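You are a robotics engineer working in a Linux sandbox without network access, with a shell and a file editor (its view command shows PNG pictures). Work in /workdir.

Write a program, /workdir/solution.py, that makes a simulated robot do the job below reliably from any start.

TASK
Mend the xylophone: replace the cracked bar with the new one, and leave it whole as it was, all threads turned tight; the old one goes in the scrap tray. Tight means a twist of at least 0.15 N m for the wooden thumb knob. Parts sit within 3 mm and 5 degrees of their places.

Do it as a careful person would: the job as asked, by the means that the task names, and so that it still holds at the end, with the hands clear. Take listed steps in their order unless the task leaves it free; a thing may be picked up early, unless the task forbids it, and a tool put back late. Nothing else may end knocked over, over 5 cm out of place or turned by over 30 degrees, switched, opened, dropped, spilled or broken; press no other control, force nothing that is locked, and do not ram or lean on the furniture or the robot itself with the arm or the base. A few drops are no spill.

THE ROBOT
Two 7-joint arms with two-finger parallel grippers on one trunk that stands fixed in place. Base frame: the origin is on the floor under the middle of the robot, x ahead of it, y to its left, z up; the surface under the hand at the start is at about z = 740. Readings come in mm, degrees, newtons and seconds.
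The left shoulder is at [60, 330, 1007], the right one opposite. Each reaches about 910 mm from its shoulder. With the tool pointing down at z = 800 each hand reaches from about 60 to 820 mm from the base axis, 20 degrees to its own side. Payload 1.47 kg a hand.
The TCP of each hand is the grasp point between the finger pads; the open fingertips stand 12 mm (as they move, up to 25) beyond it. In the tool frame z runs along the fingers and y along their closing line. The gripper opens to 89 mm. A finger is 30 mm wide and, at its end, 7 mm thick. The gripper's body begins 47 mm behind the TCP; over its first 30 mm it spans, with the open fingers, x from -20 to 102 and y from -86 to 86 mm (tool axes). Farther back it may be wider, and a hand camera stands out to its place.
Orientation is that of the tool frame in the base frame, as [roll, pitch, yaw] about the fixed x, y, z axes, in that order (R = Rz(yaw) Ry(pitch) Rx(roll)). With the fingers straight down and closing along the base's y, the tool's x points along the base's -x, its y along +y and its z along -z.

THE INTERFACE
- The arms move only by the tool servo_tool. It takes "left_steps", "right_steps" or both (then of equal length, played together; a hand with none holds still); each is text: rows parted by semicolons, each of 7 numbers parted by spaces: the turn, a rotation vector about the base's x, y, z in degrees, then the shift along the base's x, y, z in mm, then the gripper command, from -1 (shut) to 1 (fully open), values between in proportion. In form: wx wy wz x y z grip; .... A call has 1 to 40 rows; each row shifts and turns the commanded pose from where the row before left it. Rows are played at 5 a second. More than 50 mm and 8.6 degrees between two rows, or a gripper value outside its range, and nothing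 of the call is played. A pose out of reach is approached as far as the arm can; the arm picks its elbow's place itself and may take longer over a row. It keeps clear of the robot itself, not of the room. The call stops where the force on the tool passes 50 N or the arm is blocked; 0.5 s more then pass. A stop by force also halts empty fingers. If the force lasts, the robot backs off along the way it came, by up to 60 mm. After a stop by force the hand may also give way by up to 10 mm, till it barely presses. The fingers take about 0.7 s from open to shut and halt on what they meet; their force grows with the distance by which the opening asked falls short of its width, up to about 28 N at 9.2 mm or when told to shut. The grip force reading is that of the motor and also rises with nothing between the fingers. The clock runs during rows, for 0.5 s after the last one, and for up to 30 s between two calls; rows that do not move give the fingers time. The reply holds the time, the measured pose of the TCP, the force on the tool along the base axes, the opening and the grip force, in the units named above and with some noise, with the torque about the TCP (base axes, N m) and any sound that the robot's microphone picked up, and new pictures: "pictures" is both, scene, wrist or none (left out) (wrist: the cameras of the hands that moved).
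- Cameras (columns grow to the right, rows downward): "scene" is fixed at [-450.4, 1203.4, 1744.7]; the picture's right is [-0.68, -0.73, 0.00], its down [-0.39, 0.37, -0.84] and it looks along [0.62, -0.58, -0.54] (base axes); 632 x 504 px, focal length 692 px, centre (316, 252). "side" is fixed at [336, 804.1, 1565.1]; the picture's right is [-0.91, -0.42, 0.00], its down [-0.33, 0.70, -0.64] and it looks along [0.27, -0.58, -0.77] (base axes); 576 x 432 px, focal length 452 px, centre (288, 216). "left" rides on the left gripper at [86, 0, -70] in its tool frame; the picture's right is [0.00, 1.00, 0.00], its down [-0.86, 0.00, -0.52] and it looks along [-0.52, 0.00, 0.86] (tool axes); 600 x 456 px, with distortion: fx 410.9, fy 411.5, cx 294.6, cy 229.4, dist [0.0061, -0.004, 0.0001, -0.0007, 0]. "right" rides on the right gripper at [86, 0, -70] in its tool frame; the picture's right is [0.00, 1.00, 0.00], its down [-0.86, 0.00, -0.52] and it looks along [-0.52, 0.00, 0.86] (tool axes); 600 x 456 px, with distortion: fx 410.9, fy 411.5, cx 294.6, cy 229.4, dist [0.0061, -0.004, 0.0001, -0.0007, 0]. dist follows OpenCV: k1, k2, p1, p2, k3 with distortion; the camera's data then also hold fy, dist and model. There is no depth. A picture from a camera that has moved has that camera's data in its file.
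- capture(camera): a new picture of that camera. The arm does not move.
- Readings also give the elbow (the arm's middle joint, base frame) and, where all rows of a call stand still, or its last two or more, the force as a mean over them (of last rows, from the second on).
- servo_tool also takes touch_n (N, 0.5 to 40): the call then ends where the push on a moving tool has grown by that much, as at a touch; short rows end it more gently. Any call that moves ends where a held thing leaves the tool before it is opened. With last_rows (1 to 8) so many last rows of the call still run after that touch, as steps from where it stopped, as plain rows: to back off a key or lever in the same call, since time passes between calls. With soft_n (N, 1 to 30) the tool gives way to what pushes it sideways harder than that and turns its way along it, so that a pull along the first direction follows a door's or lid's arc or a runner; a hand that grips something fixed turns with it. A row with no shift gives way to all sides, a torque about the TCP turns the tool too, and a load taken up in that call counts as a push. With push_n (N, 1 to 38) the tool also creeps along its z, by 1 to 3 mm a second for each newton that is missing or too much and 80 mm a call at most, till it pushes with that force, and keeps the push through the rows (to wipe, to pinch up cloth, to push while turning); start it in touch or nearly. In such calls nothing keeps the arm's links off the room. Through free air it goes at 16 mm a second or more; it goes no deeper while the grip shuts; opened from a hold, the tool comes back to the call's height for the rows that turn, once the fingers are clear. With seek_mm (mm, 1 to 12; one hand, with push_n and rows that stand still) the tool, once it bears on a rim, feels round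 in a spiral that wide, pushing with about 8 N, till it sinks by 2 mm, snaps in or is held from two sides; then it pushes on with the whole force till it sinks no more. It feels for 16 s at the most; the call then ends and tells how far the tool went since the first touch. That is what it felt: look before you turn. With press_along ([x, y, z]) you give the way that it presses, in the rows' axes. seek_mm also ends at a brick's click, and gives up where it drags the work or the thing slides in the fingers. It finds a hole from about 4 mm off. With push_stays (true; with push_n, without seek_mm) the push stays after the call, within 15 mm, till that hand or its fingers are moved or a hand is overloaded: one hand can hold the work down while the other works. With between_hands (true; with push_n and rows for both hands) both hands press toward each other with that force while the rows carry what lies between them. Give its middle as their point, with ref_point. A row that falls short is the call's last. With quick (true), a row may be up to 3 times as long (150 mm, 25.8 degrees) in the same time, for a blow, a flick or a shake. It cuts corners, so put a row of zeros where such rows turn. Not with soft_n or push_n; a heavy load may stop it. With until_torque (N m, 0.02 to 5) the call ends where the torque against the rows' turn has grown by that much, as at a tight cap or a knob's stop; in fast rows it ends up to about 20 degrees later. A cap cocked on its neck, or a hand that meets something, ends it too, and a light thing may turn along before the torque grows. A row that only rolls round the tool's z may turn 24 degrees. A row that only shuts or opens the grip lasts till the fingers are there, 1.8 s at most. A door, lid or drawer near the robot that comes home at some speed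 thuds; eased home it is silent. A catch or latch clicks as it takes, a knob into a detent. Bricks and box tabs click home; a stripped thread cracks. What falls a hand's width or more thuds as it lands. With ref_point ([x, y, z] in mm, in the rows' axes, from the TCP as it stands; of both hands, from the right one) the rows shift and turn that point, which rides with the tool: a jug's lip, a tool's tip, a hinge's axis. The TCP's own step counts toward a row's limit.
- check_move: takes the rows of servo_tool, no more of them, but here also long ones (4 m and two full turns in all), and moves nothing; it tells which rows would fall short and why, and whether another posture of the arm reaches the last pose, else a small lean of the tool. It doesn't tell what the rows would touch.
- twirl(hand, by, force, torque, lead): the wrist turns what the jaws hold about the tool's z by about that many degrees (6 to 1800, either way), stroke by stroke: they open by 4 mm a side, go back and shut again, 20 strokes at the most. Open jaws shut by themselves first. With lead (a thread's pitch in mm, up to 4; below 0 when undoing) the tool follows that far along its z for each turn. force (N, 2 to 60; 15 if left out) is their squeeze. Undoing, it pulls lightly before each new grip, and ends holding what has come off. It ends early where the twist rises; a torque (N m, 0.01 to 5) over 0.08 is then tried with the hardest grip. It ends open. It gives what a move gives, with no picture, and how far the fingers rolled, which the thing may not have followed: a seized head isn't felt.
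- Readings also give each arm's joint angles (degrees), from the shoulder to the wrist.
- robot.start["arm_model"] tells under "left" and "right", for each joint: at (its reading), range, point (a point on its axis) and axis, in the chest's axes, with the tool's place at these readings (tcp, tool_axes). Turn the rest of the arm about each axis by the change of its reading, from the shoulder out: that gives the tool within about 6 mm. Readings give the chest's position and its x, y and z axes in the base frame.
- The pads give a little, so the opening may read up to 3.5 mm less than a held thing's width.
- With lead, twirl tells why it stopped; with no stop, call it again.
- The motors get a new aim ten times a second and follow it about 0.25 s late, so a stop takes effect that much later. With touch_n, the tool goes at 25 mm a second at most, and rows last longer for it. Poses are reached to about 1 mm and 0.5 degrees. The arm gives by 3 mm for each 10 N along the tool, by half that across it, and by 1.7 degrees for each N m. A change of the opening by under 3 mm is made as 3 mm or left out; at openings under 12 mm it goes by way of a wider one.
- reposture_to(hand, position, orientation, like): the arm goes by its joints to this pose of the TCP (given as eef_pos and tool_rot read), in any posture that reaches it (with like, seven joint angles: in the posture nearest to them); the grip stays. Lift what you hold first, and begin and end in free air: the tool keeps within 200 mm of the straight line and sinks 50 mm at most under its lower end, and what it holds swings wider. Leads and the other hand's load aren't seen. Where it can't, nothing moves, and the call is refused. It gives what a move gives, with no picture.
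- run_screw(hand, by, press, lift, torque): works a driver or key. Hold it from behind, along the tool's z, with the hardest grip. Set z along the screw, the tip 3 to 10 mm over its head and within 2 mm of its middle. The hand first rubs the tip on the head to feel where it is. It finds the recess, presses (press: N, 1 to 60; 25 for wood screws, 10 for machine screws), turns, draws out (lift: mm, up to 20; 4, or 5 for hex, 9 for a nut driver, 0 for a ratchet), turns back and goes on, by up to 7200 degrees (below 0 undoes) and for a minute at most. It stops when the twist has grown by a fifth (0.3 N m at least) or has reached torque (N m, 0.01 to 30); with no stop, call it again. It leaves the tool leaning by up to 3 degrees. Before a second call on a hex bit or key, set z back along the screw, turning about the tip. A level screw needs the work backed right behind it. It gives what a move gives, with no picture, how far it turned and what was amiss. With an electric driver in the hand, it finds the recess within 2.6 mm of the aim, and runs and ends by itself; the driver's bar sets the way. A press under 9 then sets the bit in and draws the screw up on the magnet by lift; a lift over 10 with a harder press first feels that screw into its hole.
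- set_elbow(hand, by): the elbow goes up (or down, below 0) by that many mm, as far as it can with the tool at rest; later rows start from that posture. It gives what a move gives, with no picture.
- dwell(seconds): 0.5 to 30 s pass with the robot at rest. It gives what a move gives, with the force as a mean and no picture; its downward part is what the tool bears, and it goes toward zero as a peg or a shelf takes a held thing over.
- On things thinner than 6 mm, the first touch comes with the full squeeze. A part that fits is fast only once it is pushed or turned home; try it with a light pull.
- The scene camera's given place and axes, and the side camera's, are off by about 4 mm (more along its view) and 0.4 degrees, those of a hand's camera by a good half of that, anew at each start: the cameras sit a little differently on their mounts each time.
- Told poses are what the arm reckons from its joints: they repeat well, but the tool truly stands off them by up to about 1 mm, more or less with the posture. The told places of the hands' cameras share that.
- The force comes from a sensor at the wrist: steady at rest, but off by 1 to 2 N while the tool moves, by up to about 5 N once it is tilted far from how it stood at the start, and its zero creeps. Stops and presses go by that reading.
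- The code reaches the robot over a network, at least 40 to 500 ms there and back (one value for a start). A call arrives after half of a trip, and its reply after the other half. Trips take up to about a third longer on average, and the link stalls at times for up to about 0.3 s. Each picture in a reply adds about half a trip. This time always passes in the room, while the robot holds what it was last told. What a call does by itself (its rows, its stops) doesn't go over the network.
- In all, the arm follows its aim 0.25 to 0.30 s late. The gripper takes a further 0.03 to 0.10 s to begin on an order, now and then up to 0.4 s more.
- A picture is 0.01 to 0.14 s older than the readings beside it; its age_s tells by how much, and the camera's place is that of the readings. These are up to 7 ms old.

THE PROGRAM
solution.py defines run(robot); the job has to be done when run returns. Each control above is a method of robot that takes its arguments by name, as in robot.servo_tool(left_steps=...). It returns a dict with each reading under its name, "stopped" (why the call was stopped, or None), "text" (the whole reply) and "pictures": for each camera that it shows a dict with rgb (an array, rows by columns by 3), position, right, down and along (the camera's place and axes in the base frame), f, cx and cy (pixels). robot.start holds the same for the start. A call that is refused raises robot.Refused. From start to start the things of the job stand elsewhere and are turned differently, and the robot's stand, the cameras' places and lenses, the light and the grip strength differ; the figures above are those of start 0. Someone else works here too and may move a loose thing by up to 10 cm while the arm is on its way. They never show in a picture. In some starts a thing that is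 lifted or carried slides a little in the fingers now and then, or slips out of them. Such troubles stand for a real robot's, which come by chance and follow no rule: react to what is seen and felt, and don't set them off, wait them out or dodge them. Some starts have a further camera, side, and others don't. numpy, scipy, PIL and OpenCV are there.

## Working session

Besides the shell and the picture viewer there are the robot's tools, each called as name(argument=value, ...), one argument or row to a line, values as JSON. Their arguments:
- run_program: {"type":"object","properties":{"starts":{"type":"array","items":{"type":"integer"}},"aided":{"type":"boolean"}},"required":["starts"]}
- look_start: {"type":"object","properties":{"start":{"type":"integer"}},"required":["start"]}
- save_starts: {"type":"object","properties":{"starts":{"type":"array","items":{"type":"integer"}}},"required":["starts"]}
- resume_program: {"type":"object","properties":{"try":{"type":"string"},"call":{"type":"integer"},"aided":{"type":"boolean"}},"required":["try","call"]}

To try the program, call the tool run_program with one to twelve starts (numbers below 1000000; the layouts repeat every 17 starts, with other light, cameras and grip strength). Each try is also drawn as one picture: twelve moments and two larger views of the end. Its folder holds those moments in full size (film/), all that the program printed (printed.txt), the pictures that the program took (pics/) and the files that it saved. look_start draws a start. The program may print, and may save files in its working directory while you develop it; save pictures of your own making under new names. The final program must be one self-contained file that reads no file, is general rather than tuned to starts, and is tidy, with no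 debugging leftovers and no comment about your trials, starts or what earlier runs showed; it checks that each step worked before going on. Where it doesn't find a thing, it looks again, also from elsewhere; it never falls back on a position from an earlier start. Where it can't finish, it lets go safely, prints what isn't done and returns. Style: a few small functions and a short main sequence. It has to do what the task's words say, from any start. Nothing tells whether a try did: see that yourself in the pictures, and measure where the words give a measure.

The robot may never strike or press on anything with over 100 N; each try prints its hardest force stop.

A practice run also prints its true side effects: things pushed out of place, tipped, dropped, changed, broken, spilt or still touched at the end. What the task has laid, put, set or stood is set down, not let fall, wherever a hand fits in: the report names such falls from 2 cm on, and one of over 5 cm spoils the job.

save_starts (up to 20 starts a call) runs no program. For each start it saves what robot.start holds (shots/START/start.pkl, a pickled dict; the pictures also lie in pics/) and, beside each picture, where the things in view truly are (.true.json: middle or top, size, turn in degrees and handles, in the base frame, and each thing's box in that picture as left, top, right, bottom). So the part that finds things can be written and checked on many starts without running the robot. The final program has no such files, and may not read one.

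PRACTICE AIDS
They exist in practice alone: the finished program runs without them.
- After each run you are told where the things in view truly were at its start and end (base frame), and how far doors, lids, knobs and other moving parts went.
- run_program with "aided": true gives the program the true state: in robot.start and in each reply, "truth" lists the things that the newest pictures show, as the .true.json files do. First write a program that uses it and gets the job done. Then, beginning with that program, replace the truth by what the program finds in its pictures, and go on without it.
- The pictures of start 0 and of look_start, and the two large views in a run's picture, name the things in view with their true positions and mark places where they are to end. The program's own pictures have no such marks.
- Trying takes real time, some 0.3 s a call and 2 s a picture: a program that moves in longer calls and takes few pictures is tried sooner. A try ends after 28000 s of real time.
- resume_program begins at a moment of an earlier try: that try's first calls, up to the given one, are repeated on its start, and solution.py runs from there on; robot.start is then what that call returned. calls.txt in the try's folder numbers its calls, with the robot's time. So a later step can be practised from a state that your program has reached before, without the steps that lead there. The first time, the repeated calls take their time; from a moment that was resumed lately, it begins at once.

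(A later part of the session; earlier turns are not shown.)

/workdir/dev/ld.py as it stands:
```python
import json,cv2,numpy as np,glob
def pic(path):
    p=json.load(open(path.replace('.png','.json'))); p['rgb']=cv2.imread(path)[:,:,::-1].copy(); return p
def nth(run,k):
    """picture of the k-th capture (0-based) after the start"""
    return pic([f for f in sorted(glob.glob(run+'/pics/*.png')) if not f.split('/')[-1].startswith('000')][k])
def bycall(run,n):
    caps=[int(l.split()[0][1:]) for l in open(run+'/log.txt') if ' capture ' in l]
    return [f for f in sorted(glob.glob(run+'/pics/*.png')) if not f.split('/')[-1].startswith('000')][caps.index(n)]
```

```bash
cd /workdir; python3 dev/sumry.py '029_*'; python3 dev/gath.py '029_*'; n=$(grep -n "> put_on_knob" runs/029_start111/log.txt | tail -1 | cut -d: -f1); tail -n +$n runs/029_start111/log.txt | grep -v "< match\|< fit" | sed 's/STOP stopped in row \([0-9]*\) (left hand): /STOP\1 /; s/the force on the tool changed by as much.*/touch/' | cut -c1-215 | head -75
```

```text
029_start1 J1max 51 | slide@16 reposr@120 slide@278 
029_start111 J1max 58 | reposr@108 search@237 search@251 start_thread=F@276 @279 STOP the force on the tool passed its limit at 52 N (the rea search@284 search@289 search@292 
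029_start1 [z776 r-0 tip772 op34] [z776 r0 tip771 op34] liftT 
    NEW [z758 r0 tip748 op34] liftT seatT [z776 r-0 tip772 op34]
029_start111 [z776 r0 tip772 op34] liftT 
    NEW [z757 r0 tip747 op34] liftT seatT
> put_on_knob (_, -40.30) 
 > draw_near (_) 
  > find (left, xylophone) 
   #213 479.0 servo l 4 d -39.7 0.0 15.0 -17.2 | p 641.5 58.2 875.1 r 179.9 -0.1 -0.1 J 28 38 -5 22 F -0.6 -0.2 0.3 T -0.01 op 34.7 
   #214 capture left [('toy xy', [640, 112, 765], -90, 0), ('new ba', [640, 58, 776], -90, 0), ('wooden', [511, 28, 748], 42, 0)]
  < find  = [640.3 57.7 776. -0. 0. -0.3]
 < draw_near  = None
 > find (left, knob) 
  #215 481.5 servo l 5 d -130.1 -30.7 -27.1 0.1 | p 510.3 27.2 848.4 r -179.8 0.2 0.0 J 37 21 -3 32 F -0.3 -0.1 0.0 T -0.01 op 34.7 
  #216 capture left [('toy xy', [640, 112, 765], -90, 0), ('new ba', [640, 58, 776], -90, 0), ('wooden', [511, 28, 748], 42, 0)]
 < find  = [511.4 27.8 748. -0. 0. -0. ]
 > pick_knob (left, [511.4 27.8 748. -0. 0. -0. ]) 
  #217 482.8 servo l 1 d 0.0 0.0 0.0 0.0 | p 510.7 27.4 848.2 r -179.8 0.2 0.0 J 37 21 -3 32 F -0.4 0.0 -0.3 T 0.0 op 39.7 
  #218 486.3 servo l 14 d 0.7 0.4 -59.2 -90.0 | p 511.5 27.6 787.5 r 179.9 0.2 -89.9 J 22 28 11 -50 F -0.6 -0.1 -0.3 T 0.0 op 39.7 
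  #219 488.7 servo l 9 d 0.0 0.0 -20.5 0.0 | p 512.8 27.3 767.2 r 179.9 0.2 -89.9 J 24 31 9 -50 F -0.4 0.0 -0.1 T -0.01 op 39.7 
  #220 490.0 servo l 1 d 0.0 0.0 0.0 0.0 | p 512.9 27.2 767.4 r 179.9 0.2 -89.9 J 24 31 9 -50 F -0.3 0.0 -0.1 T 0.0 op 24.8 
  #221 492.0 servo l 6 d 0.0 0.0 0.0 90.0 | p 512.3 27.5 767.1 r 179.9 -0.2 0.2 J 40 30 -7 30 F -0.3 0.1 0.0 T -0.01 op 34.7 
  #222 493.2 servo l 1 d 0.0 0.0 0.0 0.0 | p 512.2 27.4 767.2 r 179.9 -0.2 0.1 J 40 30 -7 30 F -0.4 0.0 0.1 T -0.01 op 24.8 
 < pick_knob  = True
 > start_thread (left, xylophone, -40.30) 
  > find (left, xylophone, 57.00) 
   #223 494.7 servo l 4 d 0.0 0.0 65.8 0.0 | p 512.2 27.3 833.1 r 179.9 -0.2 0.1 J 40 23 -7 31 F -0.2 -0.4 0.1 T -0.01 op 24.8 
   #224 496.3 servo l 5 d 128.1 30.4 -0.1 -0.4 | p 640.1 58.4 832.5 r 179.7 0.1 -0.1 J 30 41 -7 21 F -0.2 -0.2 0.2 T -0.01 op 24.8 
   #225 capture left [('toy xy', [640, 112, 765], -90, 0), ('new ba', [640, 58, 776], -90, 0), ('wooden', [641, 58, 814], 41, 0)]
  < find  = [640.4 57.7 775.8 -0. 0. -0.3]
  #226 501.5 servo l 18 d -40.0 -0.5 0.4 122.6 | p 599.6 57.3 833.2 r -179.6 0.1 122.5 J 51 38 -31 134 F -0.2 -0.3 0.0 T 0.0 op 24.8 
  #227 502.6 servo l 2 d 0.5 0.6 -0.3 0.0 | p 599.9 58.4 833.1 r 179.9 0.2 122.4 J 52 38 -32 135 F -0.4 -0.1 0.0 T -0.01 op 24.8 
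  #228 505.6 servo l 9 d 0.0 0.0 -22.2 0.0 | p 600.1 58.1 811.9 r -180.0 0.2 122.4 J 51 40 -31 134 F 0.3 -0.2 0.4 T 0.0 op 24.8 STOP9 touch
  > find (left, xylophone, 57.00) 
   #229 506.6 servo l 2 d 0.0 0.0 20.9 0.0 | p 599.8 58.6 835.8 r 179.9 0.2 122.4 J 52 37 -32 135 F -0.4 0.2 0.0 T 0.0 op 24.8 
   #230 510.9 servo l 18 d 40.6 -0.9 -3.0 -122.7 | p 640.7 56.8 829.5 r -179.7 -0.2 -0.2 J 30 41 -7 22 F -0.3 -0.2 -0.5 T -0.01 op 24.8 
   #231 capture left [('toy xy', [642, 108, 765], -89, 0), ('new ba', [644, 54, 776], -89, 0), ('wooden', [641, 57, 814], 38, 5)]
  < find  = [643.8 54. 775.9 0. 0. 1. ]
  #232 516.0 servo l 18 d -37.2 -3.6 3.4 121.8 | p 603.1 53.6 833.1 r 179.9 0.2 121.7 J 51 38 -30 135 F -0.4 -0.3 -0.2 T 0.0 op 24.8 
  #233 518.8 servo l 9 d 0.0 0.0 -22.2 0.0 | p 603.0 53.5 812.0 r 179.8 0.2 121.6 J 50 40 -29 134 F -0.5 -0.4 0.0 T -0.01 op 24.3 STOP9 touch
  > find (left, xylophone, 57.00) 
   #234 519.8 servo l 2 d 0.0 0.0 20.9 0.0 | p 603.2 53.5 832.8 r -179.7 0.3 121.6 J 50 38 -30 134 F -0.2 -0.2 -5.8 T -0.01 op 24.8 
   #235 524.0 servo l 18 d 40.6 0.5 0.1 -120.6 | p 643.9 53.8 833.0 r 179.5 -0.5 1.2 J 29 41 -6 23 F -0.3 0.4 -4.1 T 0.0 op 24.8 
   #236 capture left [('toy xy', [670, 111, 777], -84, 14), ('new ba', [679, 58, 787], -85, 14), ('wooden', [618, 214, 816], -84, 14), ('wooden', [714, 224, 791], -84, 14), ('wooden', [627, 160, 814], -84, 14), ('wo
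   #237 capture scene [('toy xy', [670, 111, 777], -84, 14), ('new ba', [679, 58, 787], -85, 14), ('wooden', [618, 214, 816], -84, 14), ('wooden', [714, 223, 791], -84, 14), ('wooden', [626, 160, 814], -84, 14), ('w
   #238 527.0 servo l 3 d 43.9 1.3 0.0 10.8 | p 687.8 55.3 831.6 r -179.8 0.4 11.9 J 28 53 -8 32 F -0.4 0.4 -4.6 T 0.0 op 24.8 
   #239 capture left [('toy xy', [704, 116, 776], -74, 14), ('new ba', [722, 65, 786], -75, 14), ('wooden', [634, 208, 814], -74, 14), ('wooden', [727, 235, 791], -74, 14), ('wooden', [652, 157, 813], -74, 14), ('wo
  < find  = [690.6 67.8 776. -0. -0. 5.9]
  #240 532.0 servo l 16 d -35.3 8.4 1.4 111.7 | p 651.5 63.9 834.4 r 179.7 -0.1 123.6 J 44 46 -29 135 F -0.1 -1.0 -5.1 T 0.0 op 24.8 
  #241 533.0 servo l 2 d 1.0 -0.2 -1.4 0.0 | p 652.6 62.8 832.5 r 179.9 -0.1 123.5 J 44 47 -29 135 F -0.6 -1.5 -4.5 T -0.01 op 24.8 
  #242 534.1 servo l 2 d -0.1 0.9 0.5 0.1 | p 652.8 64.2 833.1 r 180.0 -0.1 123.6 J 44 47 -29 135 F -0.8 -1.8 -4.8 T -0.01 op 24.8 
  #243 536.4 servo l 9 d 0.0 0.0 -22.1 0.0 | p 653.0 64.0 816.0 r 179.7 0.0 123.5 J 44 48 -29 134 F -0.2 -1.6 -3.6 T -0.01 op 24.8 STOP9 touch
  #244 540.8 servo l 19 d 0.0 0.0 1.7 -288.0 | p 653.3 65.6 817.2 r -180.0 0.3 -164.2 J 6 47 25 -128 F -0.1 1.1 -4.9 T -0.01 op 24.3 
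  #245 542.3 servo l 4 d 0.0 0.0 2.5 0.0 | p 652.7 64.9 819.7 r 180.0 0.3 -164.3 J 6 47 26 -128 F -0.1 1.1 -5.0 T 0.01 op 24.3 
  #246 543.7 servo l 4 d 0.0 0.0 2.5 0.0 | p 652.7 64.5 822.1 r -179.9 0.3 -164.2 J 6 46 26 -128 F -0.7 -0.2 -5.3 T 0.02 op 24.3 
  #247 545.2 servo l 4 d 0.0 0.0 2.5 0.0 | p 652.6 64.8 824.1 r -179.9 0.2 -164.2 J 6 46 26 -128 F -0.2 0.4 -5.1 T 0.02 op 24.3 
  > find (left, xylophone, 57.00) 
   #248 546.2 servo l 2 d 0.0 0.0 8.9 0.0 | p 652.6 64.1 833.6 r -179.9 0.2 -164.3 J 6 46 26 -128 F -0.4 -0.6 -5.0 T -0.03 op 24.3 
   #249 551.8 servo l 24 d 38.0 3.7 -0.6 170.2 | p 691.7 69.0 833.5 r 180.0 -0.2 5.7 J 24 51 -4 26 F -0.2 0.0 -5.8 T -0.03 op 24.3 
   #250 capture left [('toy xy', [709, 131, 778], -68, 6), ('new ba', [730, 82, 792], -69, 6), ('wooden', [624, 215, 798], -68, 6), ('wooden', [717, 251, 792], -68, 6), ('wooden', [647, 166, 802], -68, 6), ('wooden'
   #251 capture scene [('toy xy', [709, 131, 778], -68, 6), ('new ba', [730, 82, 792], -69, 6), ('wooden', [624, 215, 798], -68, 6), ('wooden', [717, 251, 792], -68, 6), ('wooden', [647, 166, 802], -68, 6), ('wooden
   #252 554.7 servo l 4 d 25.1 19.9 -0.5 18.3 | p 716.8 88.5 833.8 r -179.9 0.1 24.1 J 23 57 -7 41 F -1.4 -1.5 -4.0 T 0.0 op 24.3 
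   #253 capture left [('toy xy', [726, 152, 777], -62, 6), ('new ba', [752, 106, 792], -62, 6), ('wooden', [632, 226, 800], -62, 6), ('wooden', [720, 273, 792], -62, 6), ('wooden', [661, 180, 803], -62, 6), ('wooden
  < find  = [720. 91.6 776. 0. 0. 19. ]
  #254 559.5 servo l 15 d -36.9 -10.0 -0.8 102.3 | p 680.5 78.9 831.5 r -180.0 0.0 126.7 J 38 51 -26 137 F -0.5 0.1 -5.2 T 0.01 op 24.3 
  #255 560.9 servo l 9 d 0.0 0.0 -20.5 0.0 | p 680.5 78.9 826.7 r -180.0 0.1 126.7 J 38 51 -26 137 F -0.5 0.0 -5.1 T -0.01 op 24.3 STOP4 touch
  #256 565.4 servo l 19 d 0.0 0.0 1.7 -288.0 | p 680.7 79.6 828.1 r 179.8 -0.1 -161.2 J 6 51 26 -128 F 0.0 0.2 -5.6 T -0.01 op 24.3 
  #257 566.8 servo l 4 d 0.0 0.0 2.5 0.0 | p 681.4 78.7 830.3 r 179.8 -0.1 -161.2 J 6 51 26 -128 F 0.1 0.2 -5.3 T -0.02 op 24.3 
  #258 568.3 servo l 4 d 0.0 0.0 2.5 0.0 | p 681.2 78.9 833.6 r 179.7 -0.1 -161.2 J 6 51 26 -128 F -0.4 0.1 -5.1 T 0.01 op 24.3 
  #259 569.7 servo l 4 d 0.0 0.0 2.5 0.0 | p 681.1 78.9 835.9 r 179.8 -0.1 -161.2 J 6 51 26 -128 F 0.0 0.4 -5.7 T -0.03 op 24.3 
  > find (left, xylophone, 57.00) 
   #260 575.6 servo l 26 d 36.1 13.8 -2.9 180.2 | p 715.9 94.0 833.9 r 180.0 0.1 18.8 J 22 56 -5 36 F -1.1 -0.4 -3.9 T 0.01 op 24.3 
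   #261 capture left [('toy xy', [725, 158, 775], -61, 5), ('new ba', [751, 112, 789], -61, 5), ('wooden', [629, 230, 797], -61, 5), ('wooden', [716, 278, 791], -61, 5), ('wooden', [658, 185, 800], -61, 5), ('wooden
  < find  = [721.9 97.4 776. 0. -0. 18.6]
  #262 580.5 servo l 16 d -32.2 -7.5 -0.9 107.2 | p 684.5 86.8 831.9 r -179.9 -0.1 126.3 J 35 50 -23 138 F 0.2 0.4 -5.7 T 0.01 op 24.3 
  #263 581.6 servo l 2 d -0.8 -0.3 1.1 -0.3 | p 683.5 86.5 833.2 r -179.9 0.0 126.1 J 35 50 -23 137 F 0.0 0.3 -5.9 T -0.02 op 24.3 
  #264 583.0 servo l 9 d 0.0 0.0 -22.2 0.0 | p 682.9 86.1 827.7 r -179.9 0.0 126.2 J 35 50 -23 137 F -0.3 -0.5 -5.4 T -0.02 op 24.3 STOP4 touch
  #265 587.5 servo l 19 d 0.0 0.0 1.7 -288.0 | p 683.4 86.5 828.6 r 180.0 0.0 -161.9 J 3 51 28 -128 F -0.4 -0.1 -5.1 T 0.01 op 24.3 
  #266 588.9 servo l 4 d 0.0 0.0 2.5 0.0 | p 683.5 86.6 830.5 r 180.0 0.0 -162.0 J 3 51 28 -128 F -0.3 0.3 -5.6 T -0.03 op 24.3 
  #267 590.4 servo l 4 d 0.0 0.0 2.5 0.0 | p 683.8 85.6 833.8 r -179.9 0.0 -162.0 J 3 51 28 -128 F -0.1 0.0 -5.1 T -0.03 op 24.3 
```

```bash
cd /workdir; cat dev/main.py
```

```text
"""Mend the xylophone: undo the two knobs of the cracked green bar, scrap it, fit the new bar,
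and screw the knobs tight again.

Lengths are in mm and angles in degrees. A pose is (x, y, z, roll, pitch, yaw) in the base frame.
A bar's own x runs along it. A hand with all angles zero points down, its camera on the far side.
"""
from collections import namedtuple
from contextlib import suppress

import cv2
import numpy as np
from scipy.optimize import least_squares
from scipy.spatial.transform import Rotation

TABLE = 740.0
BAR_WIDTH, BAR_HEIGHT, BAR_PITCH, BAR_LEVEL = 34.0, 12.0, 54.0, TABLE + 36
STUD_X, STUD_TOP = 40.3, 14.0       # from the middle of the green bar
KNOB_WIDTH, KNOB_HEIGHT = 24.5, 17.0
THREAD_PITCH, THREAD_LENGTH = 1.0, 6.0
TIGHT = 0.2                         # N m; the twist asked for, with a margin
FINGER = 25.0                       # the nearly shut fingertips stand so far beyond the TCP
KNOB_GRIP = FINGER + 2              # TCP over a knob's foot
STROKE = 288.0                      # one wrist stroke: eight of a knob's ten facets
REACH = 705.0                       # shoulder to the point WRIST behind the TCP, with a margin
WRIST = 247.0
PLAIN_POSTURE = [-15, -15, 0, 120, 0, 75, -15]
CARRY = BAR_LEVEL + 30              # the underside of a carried thing clears the knobs
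OVERHEAD = 27.0                     # the lean that brings the camera right over what the fingers point at
SLANT = 28.0                        # the most that the hand rolls without its body meeting a knob

# A colour is a stretch in the plane (log R/G, log B/G), from glaring to shaded.
COLOURS = {
    "red": [(0.5, -0.02), (1.1, -0.08)],
    "orange": [(0.36, -0.4), (0.62, -0.85)],
    "yellow": [(0.12, -0.55), (0.18, -1.3)],
    "green": [(-0.27, -0.32), (-0.6, -0.68)],
    "blue": [(-0.22, 0.26), (-0.7, 0.62)],
    "wood": [(0.13, -0.24), (0.32, -0.48)],
    "grey": [(-0.08, 0.07), (0.03, -0.02)],
    "table": [(-0.14, -0.12), (-0.2, -0.18)],
}

# Every thing is one or more slabs with round corners, placed along its own y.
Slab = namedtuple("Slab", "colour y length width height corner holes", defaults=[()])
SOUND_BARS = [Slab(colour, slot * BAR_PITCH, length, BAR_WIDTH, BAR_HEIGHT, 8) for colour, slot, length
              in [("red", 3, 172), ("orange", 2, 161), ("yellow", 1, 150), ("blue", -1, 128)]]
GREEN_BAR = [Slab("green", 0, 139, BAR_WIDTH, BAR_HEIGHT, 8)]
HOLED_BAR = [GREEN_BAR[0]._replace(holes=(-STUD_X, STUD_X))]
FLAT_OR_ON_EDGE = GREEN_BAR + [GREEN_BAR[0]._replace(width=BAR_HEIGHT, corner=2)]
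KNOB = [Slab("wood", 0, KNOB_WIDTH, KNOB_WIDTH, 9, KNOB_WIDTH / 2)]
TRAY = [Slab("grey", 0, 210, 150, 25, 12)]


class Unfinished(Exception):
    """A step of the job could not be done."""


# ---------------------------------------------------------------- geometry

def turn(roll=0.0, pitch=0.0, yaw=0.0):
    return Rotation.from_euler("xyz", [roll, pitch, yaw], degrees=True)


def place(pose, points):
    """Points of a thing, in the base frame."""
    return turn(*pose[3:]).apply(points) + pose[:3]


def local(pose, points):
    """Points of the base frame, in a thing's own."""
    return turn(*pose[3:]).inv().apply(np.reshape(points, (-1, 3)) - pose[:3]).reshape(np.shape(points))


def beside(pose, x=0.0, y=0.0, z=0.0):
    return np.array([*place(pose, [x, y, z]), *pose[3:]])


def level(position, z, yaw=0.0, lean=0.0):
    return np.array([position[0], position[1], z, 0, -lean, yaw])


def upright(pose):
    return level(pose, pose[2], pose[5])


def raised(pose, height):
    return pose + [0, 0, height, 0, 0, 0]


def apart(one, other):
    return np.hypot(*np.subtract(one[:2], other[:2]))


def outside(slab, x, y):
    """Signed distance from a slab's outline."""
    dx = np.abs(x) - slab.length / 2 + slab.corner
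    dy = np.abs(y - slab.y) - slab.width / 2 + slab.corner
    return np.hypot(np.maximum(dx, 0), np.maximum(dy, 0)) + np.minimum(np.maximum(dx, dy), 0) - slab.corner


def outline(slab):
    """Points round a slab at its middle height, about 2 mm apart, and their outward normals."""
    a, b = slab.length / 2 - slab.corner, slab.width / 2 - slab.corner
    rows = [(x, y, angle + 90 * quarter) for quarter, (x, y) in enumerate([(a, b), (-a, b), (-a, -b), (a, -b)])
            for angle in range(5, 90, 10)]
    rows += [(x, y, 90 * np.sign(y)) for x in np.arange(1 - a, a, 2) for y in (b, -b)]
    rows += [(x, y, 90 - 90 * np.sign(x)) for y in np.arange(1 - b, b, 2) for x in (a, -a)]
    x, y, angle = np.array(rows).T
    normals = np.stack([np.cos(np.radians(angle)), np.sin(np.radians(angle)), 0 * x], -1)
    return np.stack([x, y + slab.y, 0 * x], -1) + slab.corner * normals, normals


# ---------------------------------------------------------------- seeing

def colour_cast(hues):
    """How far the camera and the light shift all hues, judged by the pale green of the table."""
    red, blue = hues[..., 0], hues[..., 1]
    table = hues[(np.abs(red + blue + 0.28) < 0.12) & (np.abs(red - blue) < 0.35)]
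    return np.median(table, axis=0) - np.float32(COLOURS["table"][0]) if len(table) > red.size / 20 else 0


class View:
    """A picture as (log R/G, log B/G, log G), with its camera. `mount` corrects the told camera pose."""

    def __init__(self, picture, mount=np.zeros(6)):
        logs = np.log(cv2.GaussianBlur(picture["rgb"].astype(np.float32), (0, 0), 0.7) + 12)
        hues = logs[..., [0, 2]] - logs[..., [1]]
        self.image = np.dstack([hues - colour_cast(hues), logs[..., 1]])
        self.axes = np.array([picture["right"], picture["down"], picture["along"]])
        self.position = np.array(picture["position"])
        self.focus = np.array([picture["f"], picture.get("fy", picture["f"])])
        self.centre = np.array([picture["cx"], picture["cy"]])
        self.dist = picture.get("dist", np.zeros(5))
        self.mount = mount

    def pixels(self, points):
        seen = place(self.mount, (points.reshape(-1, 3) - self.position) @ self.axes.T)
        x, y = np.clip(seen[:, :2] / np.maximum(seen[:, 2:], 1e-3), -1.5, 1.5).T
        k1, k2, p1, p2, k3 = self.dist
        r2 = x * x + y * y
        radial = 1 + r2 * (k1 + r2 * (k2 + r2 * k3))
        bent = np.stack([x * radial + 2 * p1 * x * y + p2 * (r2 + 2 * x * x),
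                         y * radial + 2 * p2 * x * y + p1 * (r2 + 2 * y * y)], -1)
        return (bent * self.focus + self.centre).reshape(*points.shape[:-1], 2)

    def sample(self, pixels):
        """The image at a 2-D array of pixels; NaN outside the picture."""
        return cv2.remap(self.image, pixels.astype(np.float32), None, cv2.INTER_LINEAR, borderValue=[np.nan] * 3)

    def hide(self, points):
        """Blank out what lies behind a body with these corners."""
        hull = cv2.convexHull(self.pixels(points).astype(np.int32))
        self.image[cv2.fillConvexPoly(np.zeros(self.image.shape[:2], np.uint8), hull, 1) > 0] = np.nan

    def from_above(self, middle, radius, cell):
        """A square grid of points on the level of `middle`, and what is seen at them."""
        span = int(radius / cell)
        x, y = np.mgrid[-span:span + 1, -span:span + 1] * cell
        points = np.dstack([x, y, 0 * x]) + middle[:3]
        return points, self.sample(self.pixels(points))


def likeness(samples, colour):
    """1 where the colour is met, 0 where it is not, NaN where nothing is seen."""
    pale, deep = np.array(COLOURS[colour], np.float32)
    share = np.clip((samples[..., :2] - pale) @ (deep - pale) / np.sum((deep - pale) ** 2), 0, 1)
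    miss = np.linalg.norm(samples[..., :2] - pale - share[..., None] * (deep - pale), axis=-1)
    return np.clip((0.12 + 0.2 * share * np.linalg.norm(deep - pale) - miss) / 0.06, 0, 1)


def match(view, thing, slabs, middle, radius):
    """The place near `middle` where the picture looks most like these slabs: a pose and a score up to 1."""
    size = max(np.hypot(slab.length / 2, abs(slab.y) + slab.width / 2) for slab in slabs) + 20
    cell = max(2.0, (size + radius) / 100)
    points, seen = view.from_above(level(middle, thing.z), size + radius, cell)
    allowed = (np.linalg.norm(points[..., :2] - middle[:2], axis=-1) <= radius) & thing.possible(points)
    u, v = np.mgrid[-int(size / cell):int(size / cell) + 1, -int(size / cell):int(size / cell) + 1] * cell
    inner = [2 * likeness(seen, slab.colour) - 1 for slab in slabs]
    outer = [2 * likeness(seen, thing.ground) - 1 if thing.ground else -met for met in inner]

    def mean(met, part):
        return np.maximum(cv2.filter2D(np.nan_to_num(met), -1, (part / part.sum()).astype(np.float32)), 0)

    found = []
    for yaw in thing.yaws:
        c, s = np.cos(np.radians(yaw)), np.sin(np.radians(yaw))
        gaps = [outside(slab, c * u + s * v, c * v - s * u) for slab in slabs]
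        score = allowed * np.mean([np.sqrt(mean(within, gap < 0) * mean(around, (gap > cell) & (gap < cell + 10)))
                                   for gap, within, around in zip(gaps, inner, outer)], axis=0)
        at = np.unravel_index(score.argmax(), score.shape)
        found.append((np.array([*points[at], 0, 0, yaw]), score[at]))
    return max(found, key=lambda each: each[1])


def scan(view, pose, points, normals, reach, colour):
    """Seek an edge along each normal: the end of `colour`, or with none a step into the dark.

    Returns the points and normals that have one, its pixels, and its normals in the picture.
    """
    at = view.pixels(place(pose, points))
    along = view.pixels(place(pose, points + np.cross([0, 0, 0.1], normals))) - at
    across = along[:, ::-1] * [1, -1] / (np.linalg.norm(along, axis=1, keepdims=True) + 1e-9)
    scale = np.sum(across * (view.pixels(place(pose, points + normals)) - at), axis=1)
    across *= np.sign(scale)[:, None]
    width = int(np.clip(reach * np.median(np.abs(scale)), 3, 40)) + 4
    steps = np.arange(-width, width + 1)
    profile = view.sample(at[:, None] + steps[:, None] * across[:, None])
    inner, change = profile[:, :-4], profile[:, 4:] - profile[:, :-4]
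    step = np.linalg.norm(change[..., :2], axis=-1) if colour else np.maximum(-change[..., 2], 0)
    gain = np.nan_to_num(step * likeness(inner, colour) if colour else step)
    peak = gain.argmax(axis=1)
    near = np.clip(peak, 2, gain.shape[1] - 3)[:, None] + np.arange(-2, 3)
    weight = np.take_along_axis(step, near, 1) ** 4 + 1e-12
    shift = np.sum(weight * steps[near + 2], axis=1) / weight.sum(axis=1)
    good = (gain.max(axis=1) > 0.1) & (peak == near[:, 2]) & np.isfinite(shift)
    return points[good], normals[good], (at + shift[:, None] * across)[good], across[good]


def edges(view, slabs, pose, reach):
    """Scan the slabs' silhouettes and the rims of their holes."""
    found = []
    for slab in slabs:
        points, normals = outline(slab)
        facing = np.sum((local(pose, view.position) - points) * normals, axis=1) > 0
        points[:, 2] = np.where(facing, -1, 1) * slab.height / 2
        found.append(scan(view, pose, points, normals, reach, slab.colour))
        for x in slab.holes:
            points, normals = outline(Slab(None, slab.y, 7.5, 7.5, 0, 3.75))
            found.append(scan(view, pose, points + [x, 0, slab.height / 2 - 0.9], -normals, min(reach, 3), None))
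    return [np.concatenate(column) for column in zip(*found)]


def fit(views, slabs, pose, freedom, mount_freedom=0.0):
    """Fit the pose, and the camera's mount if it is free, to the edges; freedoms are expected errors.

    Returns the pose, the mount and the support: the edge points met, in the worst view and direction.
    """
    start = np.concatenate([pose, views[0].mount, [0]])
    spread = np.concatenate([freedom, np.broadcast_to(mount_freedom, 6), [0.2]])
    guess = np.zeros(13)

    def misses(guess):
        state = start + guess * spread
        for view, (points, _, pixels, across) in zip(views, seen):
            view.mount = state[6:12]
            yield np.sum((view.pixels(place(state[:6], points)) - pixels) * across, axis=1) + state[12]

    def cost(guess):
        miss = 0.5 * np.concatenate(list(misses(guess))) / noise
        return np.concatenate([miss / np.hypot(1, miss), guess])

    for reach, noise in ((2 * freedom[0], 8), (9, 5), (5, 2.5), (2.5, 1), (1.5, 0.6), (1.5, 0.6)):
        seen = [edges(view, slabs, (start + guess * spread)[:6], reach) for view in views]
        guess = least_squares(cost, guess, max_nfev=20).x
    support = min(np.sum(normals[np.abs(miss) < 1.5, :2] ** 2, axis=0).min()
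                  for miss, (_, normals, _, _) in zip(misses(guess), seen))
    state = start + guess * spread
    return state[:6], state[6:12], support


class Thing:
    """Something to be found: its shape, where it was last seen, and where it cannot be."""

    def __init__(self, name, slabs, z, yaws, least_score, freedom, ground=None):
        self.name, self.slabs, self.z, self.yaws, self.ground = name, slabs, z, yaws, ground
        self.least_score, self.freedom = least_score, freedom
        self.pose, self.far_limit, self.not_near = None, np.inf, []

    def covers(self, points, margin):
        x, y, _ = np.moveaxis(local(upright(self.pose), points), -1, 0)
        return np.min([outside(slab, x, y) for slab in self.slabs], axis=0) < margin

    def possible(self, points):
        taken = [other.covers(points, margin) for other, margin in self.not_near if other.pose is not None]
        return ~np.any([points[..., 0] > self.far_limit, *taken], axis=0)

    def spot(self, views):
        """A rough pose from pictures of the whole table, or None."""
        pose, score = max((match(view, self, self.slabs, [550, 0], 700) for view in views), key=lambda each: each[1])
        return pose if score > self.least_score else None

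    def measure(self, view, near):
        """An exact pose from a close picture, or None."""
        pose, score = match(view, self, self.slabs, near, 130)
        if score < self.least_score:
            return None
        pose, _, support = fit([view], self.slabs, pose, self.freedom)
        return pose if support > 8 else None


class Bar(Thing):
    """A green bar. A fallen one may lie aslant, or stand on its edge; that one is placed only roughly."""

    def __init__(self, name):
        super().__init__(name, GREEN_BAR, TABLE + 25, range(-90, 90, 6), 0.4, [8, 8, 15, 0.3, 3, 4])

    def aslant(self, view, rough):
        """The best of several fits that start from different rolls."""
        starts = [fit([view], HOLED_BAR, rough + [0, 0, 0, roll, 0, 0], self.freedom) for roll in (0, 20, -20, 40, -40)]
        fits = [fit([view], HOLED_BAR, pose, [8, 8, 15, 10, 3, 4]) for pose, _, _ in starts]
        return max(starts[:1] + fits, key=lambda each: each[2] - abs(each[0][3]) / 2)

    def measure(self, view, near):
        rough, score = match(view, self, FLAT_OR_ON_EDGE, near, 130)
        if score < self.least_score / 2:
            return None
        pose, _, support = fit([view], self.slabs, rough, self.freedom)
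< truncated lines 309-521 >
...s' lowest corner just over its underside."""
    tips = place(bar, [0, 0, 1.5 - BAR_HEIGHT / 2 + 15 * np.sin(np.radians(lean)) - deeper])
    angles = (turn(*bar[3:]) * turn(pitch=-lean)).as_euler("xyz", degrees=True)
    return beside(np.array([*tips, *angles]), z=FINGER)


def least_lean(hand, bars):
    """The least lean with which the hand reaches a bar at all these poses."""
    return next((lean for lean in range(0, 30, 2)
                 if all(hand.shortfall(bar_grip(bar, lean)) < 0 for bar in bars)), 30)


def grip_bar(hand, bar, lean=0.0, deeper=0.0):
    """Take hold of a bar and of nothing else; `deeper` lets the fingers sink on till they touch.

    Where they find no room to follow a fallen bar's roll, they take it upright, by feel.
    """
    roll = abs(bar[3])
    hand.open(40 + min(roll, SLANT) / 8)
    if roll < SLANT and hand.settle(bar_grip(bar, lean, -30)) and hand.feel(bar_grip(bar, lean, deeper)) < deeper + 4:
        idle = hand.read("ft_force")[2]
        hand.shut()
        if hand.read("ft_force")[2] - idle > 1.5:       # the closing fingers reach farther, and press
            hand.play(hand.rise_rows(2))
    elif roll > 10:
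        return grip_bar(hand, level(bar, TABLE + 50, bar[5]), lean, deeper=45)
    return hand.laden and hand.read("opening") < BAR_WIDTH + 3


def lift_bar(hand):
    """Raise the gripped bar over the knobs; False if there is none, or it sticks or slips away."""
    flat = hand.holds(BAR_WIDTH) and abs(hand.pose[3]) < 5
    return hand.laden and hand.feel_level(CARRY + FINGER + (3 if flat else 25)) < 5 and hand.laden


def lay_bar(hand, goal, lean=0.0):
    """Carry the held bar on a level and set it down; held on edge, it is tipped so as to come to lie flat."""
    on_edge = hand.read("opening") < BAR_WIDTH - 4
    grip = bar_grip(goal + [0, 0, 0, 35 * on_edge, 0, 0], lean)
    hand.go(raised(grip, hand.pose[2] - grip[2]), pace=25)
    if hand.laden:
        hand.feel_level(grip[2] - 8)
    if hand.laden and on_edge:
        hand.open(BAR_HEIGHT + 5)
        hand.go(beside(hand.pose, z=45), pace=5)


def leave_bar(hand, bar):
    """Let go. Set down or lost, the bar is to be sought under the hand."""
    bar.pose = level(hand.pose, bar.z, hand.pose[5])
    hand.let_go()


def seat_bar(hand, xylophone, offset):
    """Line the held bar's holes up with the studs by eye, and lower it; `offset` is its place in the hand."""
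    holes = np.array([[-STUD_X, 0, 0], [STUD_X, 0, 0]])
    held = beside(hand.pose, *offset)
    for _ in range(5):
        if hand.holds(BAR_WIDTH):
            hand.go(hand.carrying(held, raised(xylophone.pose, CARRY + BAR_HEIGHT / 2 - BAR_LEVEL)), pace=25)
        if not hand.holds(BAR_WIDTH):
            return False
        view = hand.look()
        held, _, support = fit([view], HOLED_BAR, beside(hand.pose, *offset), [4, 1, 4, 0.3, 3, 1])
        slot = xylophone.measure(view, xylophone.pose)
        if slot is None or support < 8:
            return False
        offset, xylophone.pose = local(hand.pose, held[:3]), slot
        miss = np.abs(place(held, holes) - place(slot, holes))[:, :2].max()
        if miss < 0.7:
            break
    return miss < 2 and hand.feel(raised(hand.pose, slot[2] - held[2] - 3)) < 6


# ---------------------------------------------------------------- knobs

def knob_grip(xylophone, x):
    """The hand's pose on the seated knob at x."""
    foot = place(xylophone.pose, [x, 0, BAR_HEIGHT / 2])
    return level(foot, foot[2] + KNOB_GRIP)


def regrip(hand, pose):
    """Open the fingers round the knob, and wind the wrist to that pose."""
    hand.play(hand.jaw_rows(35) + hand.spin_rows(hand.swing_to(pose[5])))
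    hand.go(pose)


def bears_pull(hand, rows, idle):
    """Run the rows, then rise little by little; True as soon as a thread holds against it."""
    for first in (rows, [], [], []):
        hand.play(first + hand.rise_rows(2.5), still=3)
        if hand.read("ft_force")[2] - idle < -1.5:
            return True
    return False


def unscrew(hand, grip):
    """Turn a knob off its stud; True when it ends loose in the fingers."""
    grip = hand.wound_to(grip, -STROKE / 2)
    hand.open(35)
    if not hand.settle(raised(grip, 28)) or hand.feel_level(grip[2]) > 3:
        return False
    for stroke in range(1, 14):
        idle = hand.read("ft_force")[2]
        threaded = bears_pull(hand, hand.jaw_rows(0) + hand.spin_rows(STROKE, lead=THREAD_PITCH), idle)
        if not threaded or not hand.holds(KNOB_WIDTH):
            return hand.holds(KNOB_WIDTH)
        regrip(hand, raised(grip, min(stroke * THREAD_PITCH * STROKE / 360, THREAD_LENGTH)))
    return False


def stand_knob(hand, spot):
    """Carry the held knob to a spot on the table and set it down."""
    hand.clear(CARRY + KNOB_GRIP)
    hand.go(level(spot, hand.pose[2], hand.pose[5]), pace=25)
    hand.go(level(spot, TABLE + KNOB_GRIP + 14, hand.pose[5]), pace=20)
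    if hand.holds(KNOB_WIDTH):
        hand.feel_level(TABLE + KNOB_GRIP - 2)
    hand.let_go()


def pick_knob(hand, pose):
    """Take a knob off the table, pinching it crosswise first so that it sits on the wrist's axis."""
    grip = level(pose, TABLE + KNOB_GRIP, -90)
    hand.open(40)
    if not hand.settle(raised(grip, 22)) or hand.feel_level(grip[2]) > 3:
        return False
    hand.shut()
    if hand.holds(KNOB_WIDTH):
        hand.play(hand.jaw_rows(35) + hand.spin_rows(90))
        hand.shut()
    return hand.holds(KNOB_WIDTH)


def start_thread(hand, xylophone, x):
    """Press the held knob on the stud at x and give it a first stroke; True once it has caught."""
    for nudge in ((0, 0), (0, 0), (2, 0), (-2, 0), (0, 2), (0, -2)):
        find(hand, xylophone, CARRY + KNOB_GRIP - BAR_LEVEL)
        start = hand.wound_to(beside(knob_grip(xylophone, x), *nudge, THREAD_LENGTH), STROKE / 2)
        if not hand.settle(raised(start, 18)) or not hand.holds(KNOB_WIDTH):
            return False
        idle = hand.read("ft_force")[2]
        if hand.feel_level(start[2] - 4) > 1.5:
            stroke = hand.rise_rows(-2) + hand.spin_rows(-STROKE, lead=THREAD_PITCH) + hand.rise_rows(2)
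            if bears_pull(hand, stroke, idle):
                return True
    return False


def tighten(hand):
    """Turn the seated knob till it stands the full twist, then as far on as the pads take it."""
    regrip(hand, hand.wound_to(hand.pose, 90))
    hand.shut()
    if hand.play(hand.spin_rows(-60, pace=3), until_torque=TIGHT):
        return False
    hand.play(hand.spin_rows(-36, pace=3))
    return hand.holds(KNOB_WIDTH)


def screw_down(hand, grip):
    """Run the started knob down its stud to the pose `grip`; True if it is tight, and not before its seat."""
    grip = hand.wound_to(level(hand.pose, grip[2]), STROKE / 2)
    left = THREAD_LENGTH - THREAD_PITCH * STROKE / 360
    for _ in range(14):
        regrip(hand, raised(grip, max(left, 0)))
        hand.shut()
        easy = hand.play(hand.spin_rows(-STROKE, lead=THREAD_PITCH), until_torque=TIGHT / 2)
        left -= THREAD_PITCH * hand.swing_to(grip[5]) / 360
        if not easy and tighten(hand):
            return left < 1.5
    return False


# ---------------------------------------------------------------- the job

class Job:
    """The left hand does the work; the right one scraps the cracked bar where it reaches better."""

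    def __init__(self, robot):
        self.robot, self.left, self.right = robot, Hand(robot, "left"), Hand(robot, "right")
        self.xylophone = Thing("xylophone", SOUND_BARS, BAR_LEVEL, range(-40, 41, 4), 0.15, [8, 8, 0.1, 0.05, 0.05, 4])
        self.new, self.old = Bar("new bar"), Bar("cracked bar")
        self.tray = Thing("scrap tray", TRAY, TABLE + 12, range(-90, 90, 6), 0.45, [10, 10, 1, 0.1, 0.1, 5], "table")
        self.knobs = {x: Thing("knob", KNOB, TABLE + 8, [0], 0.6, [4, 4, 0.1, 0.1, 0.1, 0.1])
                      for x in (-STUD_X, STUD_X)}
        self.new.not_near, self.old.not_near = [(self.old, 15)], [(self.new, 15)]
        self.tray.not_near = [(self.new, 70)]
        for x, knob in self.knobs.items():
            knob.not_near = [(self.xylophone, 12), (self.knobs[-x], 5)]
        self.slid = np.zeros(6)

    def survey(self):
        """Find the things, and keep every search clear of the card behind the xylophone."""
        views = [hand.look(self.robot.start["pictures"][hand.side]) for hand in (self.left, self.right)]
        views.append(View(self.robot.start["pictures"]["scene"]))
        self.xylophone.pose = self.xylophone.spot(views)
        self.right.rest()
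        calibrate(self.left, self.xylophone)
        self.old.pose = self.xylophone.pose
        for thing in (self.new, self.old, self.tray, *self.knobs.values()):
            thing.far_limit = self.xylophone.pose[0] + 125
        self.new.pose = self.new.spot(views)
        find(self.left, self.new, lean=OVERHEAD)
        self.tray.pose = self.tray.spot(views)

    def slide(self, shift):
        """Slide the xylophone over the table by its yellow bar."""
        yellow = beside(self.xylophone.pose, y=BAR_PITCH)
        if grip_bar(self.left, yellow, least_lean(self.left, [yellow, yellow + shift])):
            self.left.go(self.left.pose + shift, pace=4)
            self.xylophone.pose = self.xylophone.pose + shift
            self.slid += shift
        self.left.let_go()

    def draw_near(self):
        """Measure the xylophone, and slide it nearer if its far stud is out of reach."""
        for _ in range(4):
            far = beside(find(self.left, self.xylophone), x=STUD_X, z=50)
            if self.left.shortfall(far) < 3:
                return
            self.slide(self.left.within_reach(far) - far)
        raise Unfinished("the xylophone is out of reach")

    def slide_back(self):
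        for _ in range(3):
            if self.slid.any():
                find(self.left, self.xylophone)
                self.slide(-self.slid)

    def take_off_knob(self, x):
        """Unscrew the knob at x and stand it on the table before the xylophone."""
        hand, knob = self.left, self.knobs[x]
        for _ in range(3):
            self.draw_near()
            spot = free_spot(hand, place(self.xylophone.pose, [-130, 0.8 * x, 0]))
            self.draw_near()
            if unscrew(hand, knob_grip(self.xylophone, x)):
                stand_knob(hand, spot)
                knob.pose = level(spot, knob.z)
                find(hand, knob)
                return
            hand.let_go(35)
        raise Unfinished("a knob of the cracked bar does not come off")

    def on_studs(self, bar):
        return (np.abs(bar - self.xylophone.pose) < [4, 3, 7, 10, 7, 4]).all()

    def scrap_place(self, hand):
        """Where this hand lays the cracked bar: in the tray's middle, or as far toward itself as there is room."""
        middle = level(self.tray.pose, TABLE + 10, self.tray.pose[5])
        if hand.shortfall(bar_grip(middle)) < 0:
            return middle
        return beside(middle, *np.sign(local(middle, hand.shoulder)) * [18, 25, 0])

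    def scrapping_hand(self):
        """The hand that reaches both the cracked bar and the tray with the least lean, made ready."""
        self.old.pose = find(self.left, self.xylophone)
        if self.tray.pose is not None:
            left, right = (least_lean(hand, [self.old.pose, self.scrap_place(hand)])
                           for hand in (self.left, self.right))
            if left <= right:
                return self.left
        self.left.rest()
        calibrate(self.right, self.xylophone)
        return self.right

    def scrap_old_bar(self):
        hand, old = self.scrapping_hand(), self.old
        for _ in range(7):
            hand.open(89)
            find(hand, self.tray, 220, lean=20)
            pose, deeper = find(hand, old, lean=OVERHEAD), 5
            if self.tray.covers(place(pose, outline(*GREEN_BAR)[0]), -2).all():
                return self.right.rest()
            if self.on_studs(pose):
                pose, deeper = self.xylophone.pose, 0
            goal = self.scrap_place(hand)
            lean = least_lean(hand, [pose if abs(pose[3]) < SLANT else upright(pose), goal])
            if grip_bar(hand, pose, lean, deeper) and lift_bar(hand):
                lay_bar(hand, goal, lean)
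            leave_bar(hand, old)
        raise Unfinished("the cracked bar does not get into the tray")

    def fit_new_bar(self):
        """Put the new bar on the studs; if it is held badly, it goes back to its place and is taken anew."""
        hand, new, home = self.left, self.new, self.new.pose
        for _ in range(7):
            self.draw_near()
            pose = find(hand, new, lean=OVERHEAD)
            if self.on_studs(pose):
                return
            if grip_bar(hand, pose, deeper=5):
                offset = local(hand.pose, pose[:3])
                if lift_bar(hand) and not seat_bar(hand, self.xylophone, offset) and lift_bar(hand):
                    lay_bar(hand, home)
            leave_bar(hand, new)
        raise Unfinished("the new bar does not go onto its studs")

    def put_on_knob(self, x):
        """Screw the knob of the stud at x on again, tight."""
        hand, knob = self.left, self.knobs[x]
        for _ in range(5):
            self.draw_near()
            if pick_knob(hand, find(hand, knob)) and start_thread(hand, self.xylophone, x):
                knob.pose = None
                tight = screw_down(hand, knob_grip(self.xylophone, x))
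                hand.let_go(35)
                if tight:
                    return
                self.take_off_knob(x)
            elif hand.holds(KNOB_WIDTH):
                stand_knob(hand, knob.pose)
            else:
                hand.let_go()
        raise Unfinished("a knob does not go onto its stud")

    def withdraw(self):
        """Set down whatever is still held, and take the hands clear."""
        for hand in (self.left, self.right):
            if hand.jaws == -1:
                hand.feel_level(TABLE + FINGER)
                hand.open(hand.read("opening") + 6)
            hand.clear(TABLE + 200)


def run(robot):
    job = Job(robot)
    steps = [("finding the parts", job.survey),
             ("taking the near knob off", lambda: job.take_off_knob(-STUD_X)),
             ("taking the far knob off", lambda: job.take_off_knob(STUD_X)),
             ("scrapping the cracked bar", job.scrap_old_bar),
             ("fitting the new bar", job.fit_new_bar),
             ("screwing the far knob tight", lambda: job.put_on_knob(STUD_X)),
             ("screwing the near knob tight", lambda: job.put_on_knob(-STUD_X)),
             ("putting the xylophone back in its place", job.slide_back)]
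    try:
        while steps:
            steps[0][1]()
            steps.pop(0)
        print("The xylophone is mended.")
    except (Unfinished, robot.Refused) as trouble:
        print(f"Stopped: {trouble}. Not done: {', '.join(name for name, _ in steps)}.")
    job.withdraw()
```

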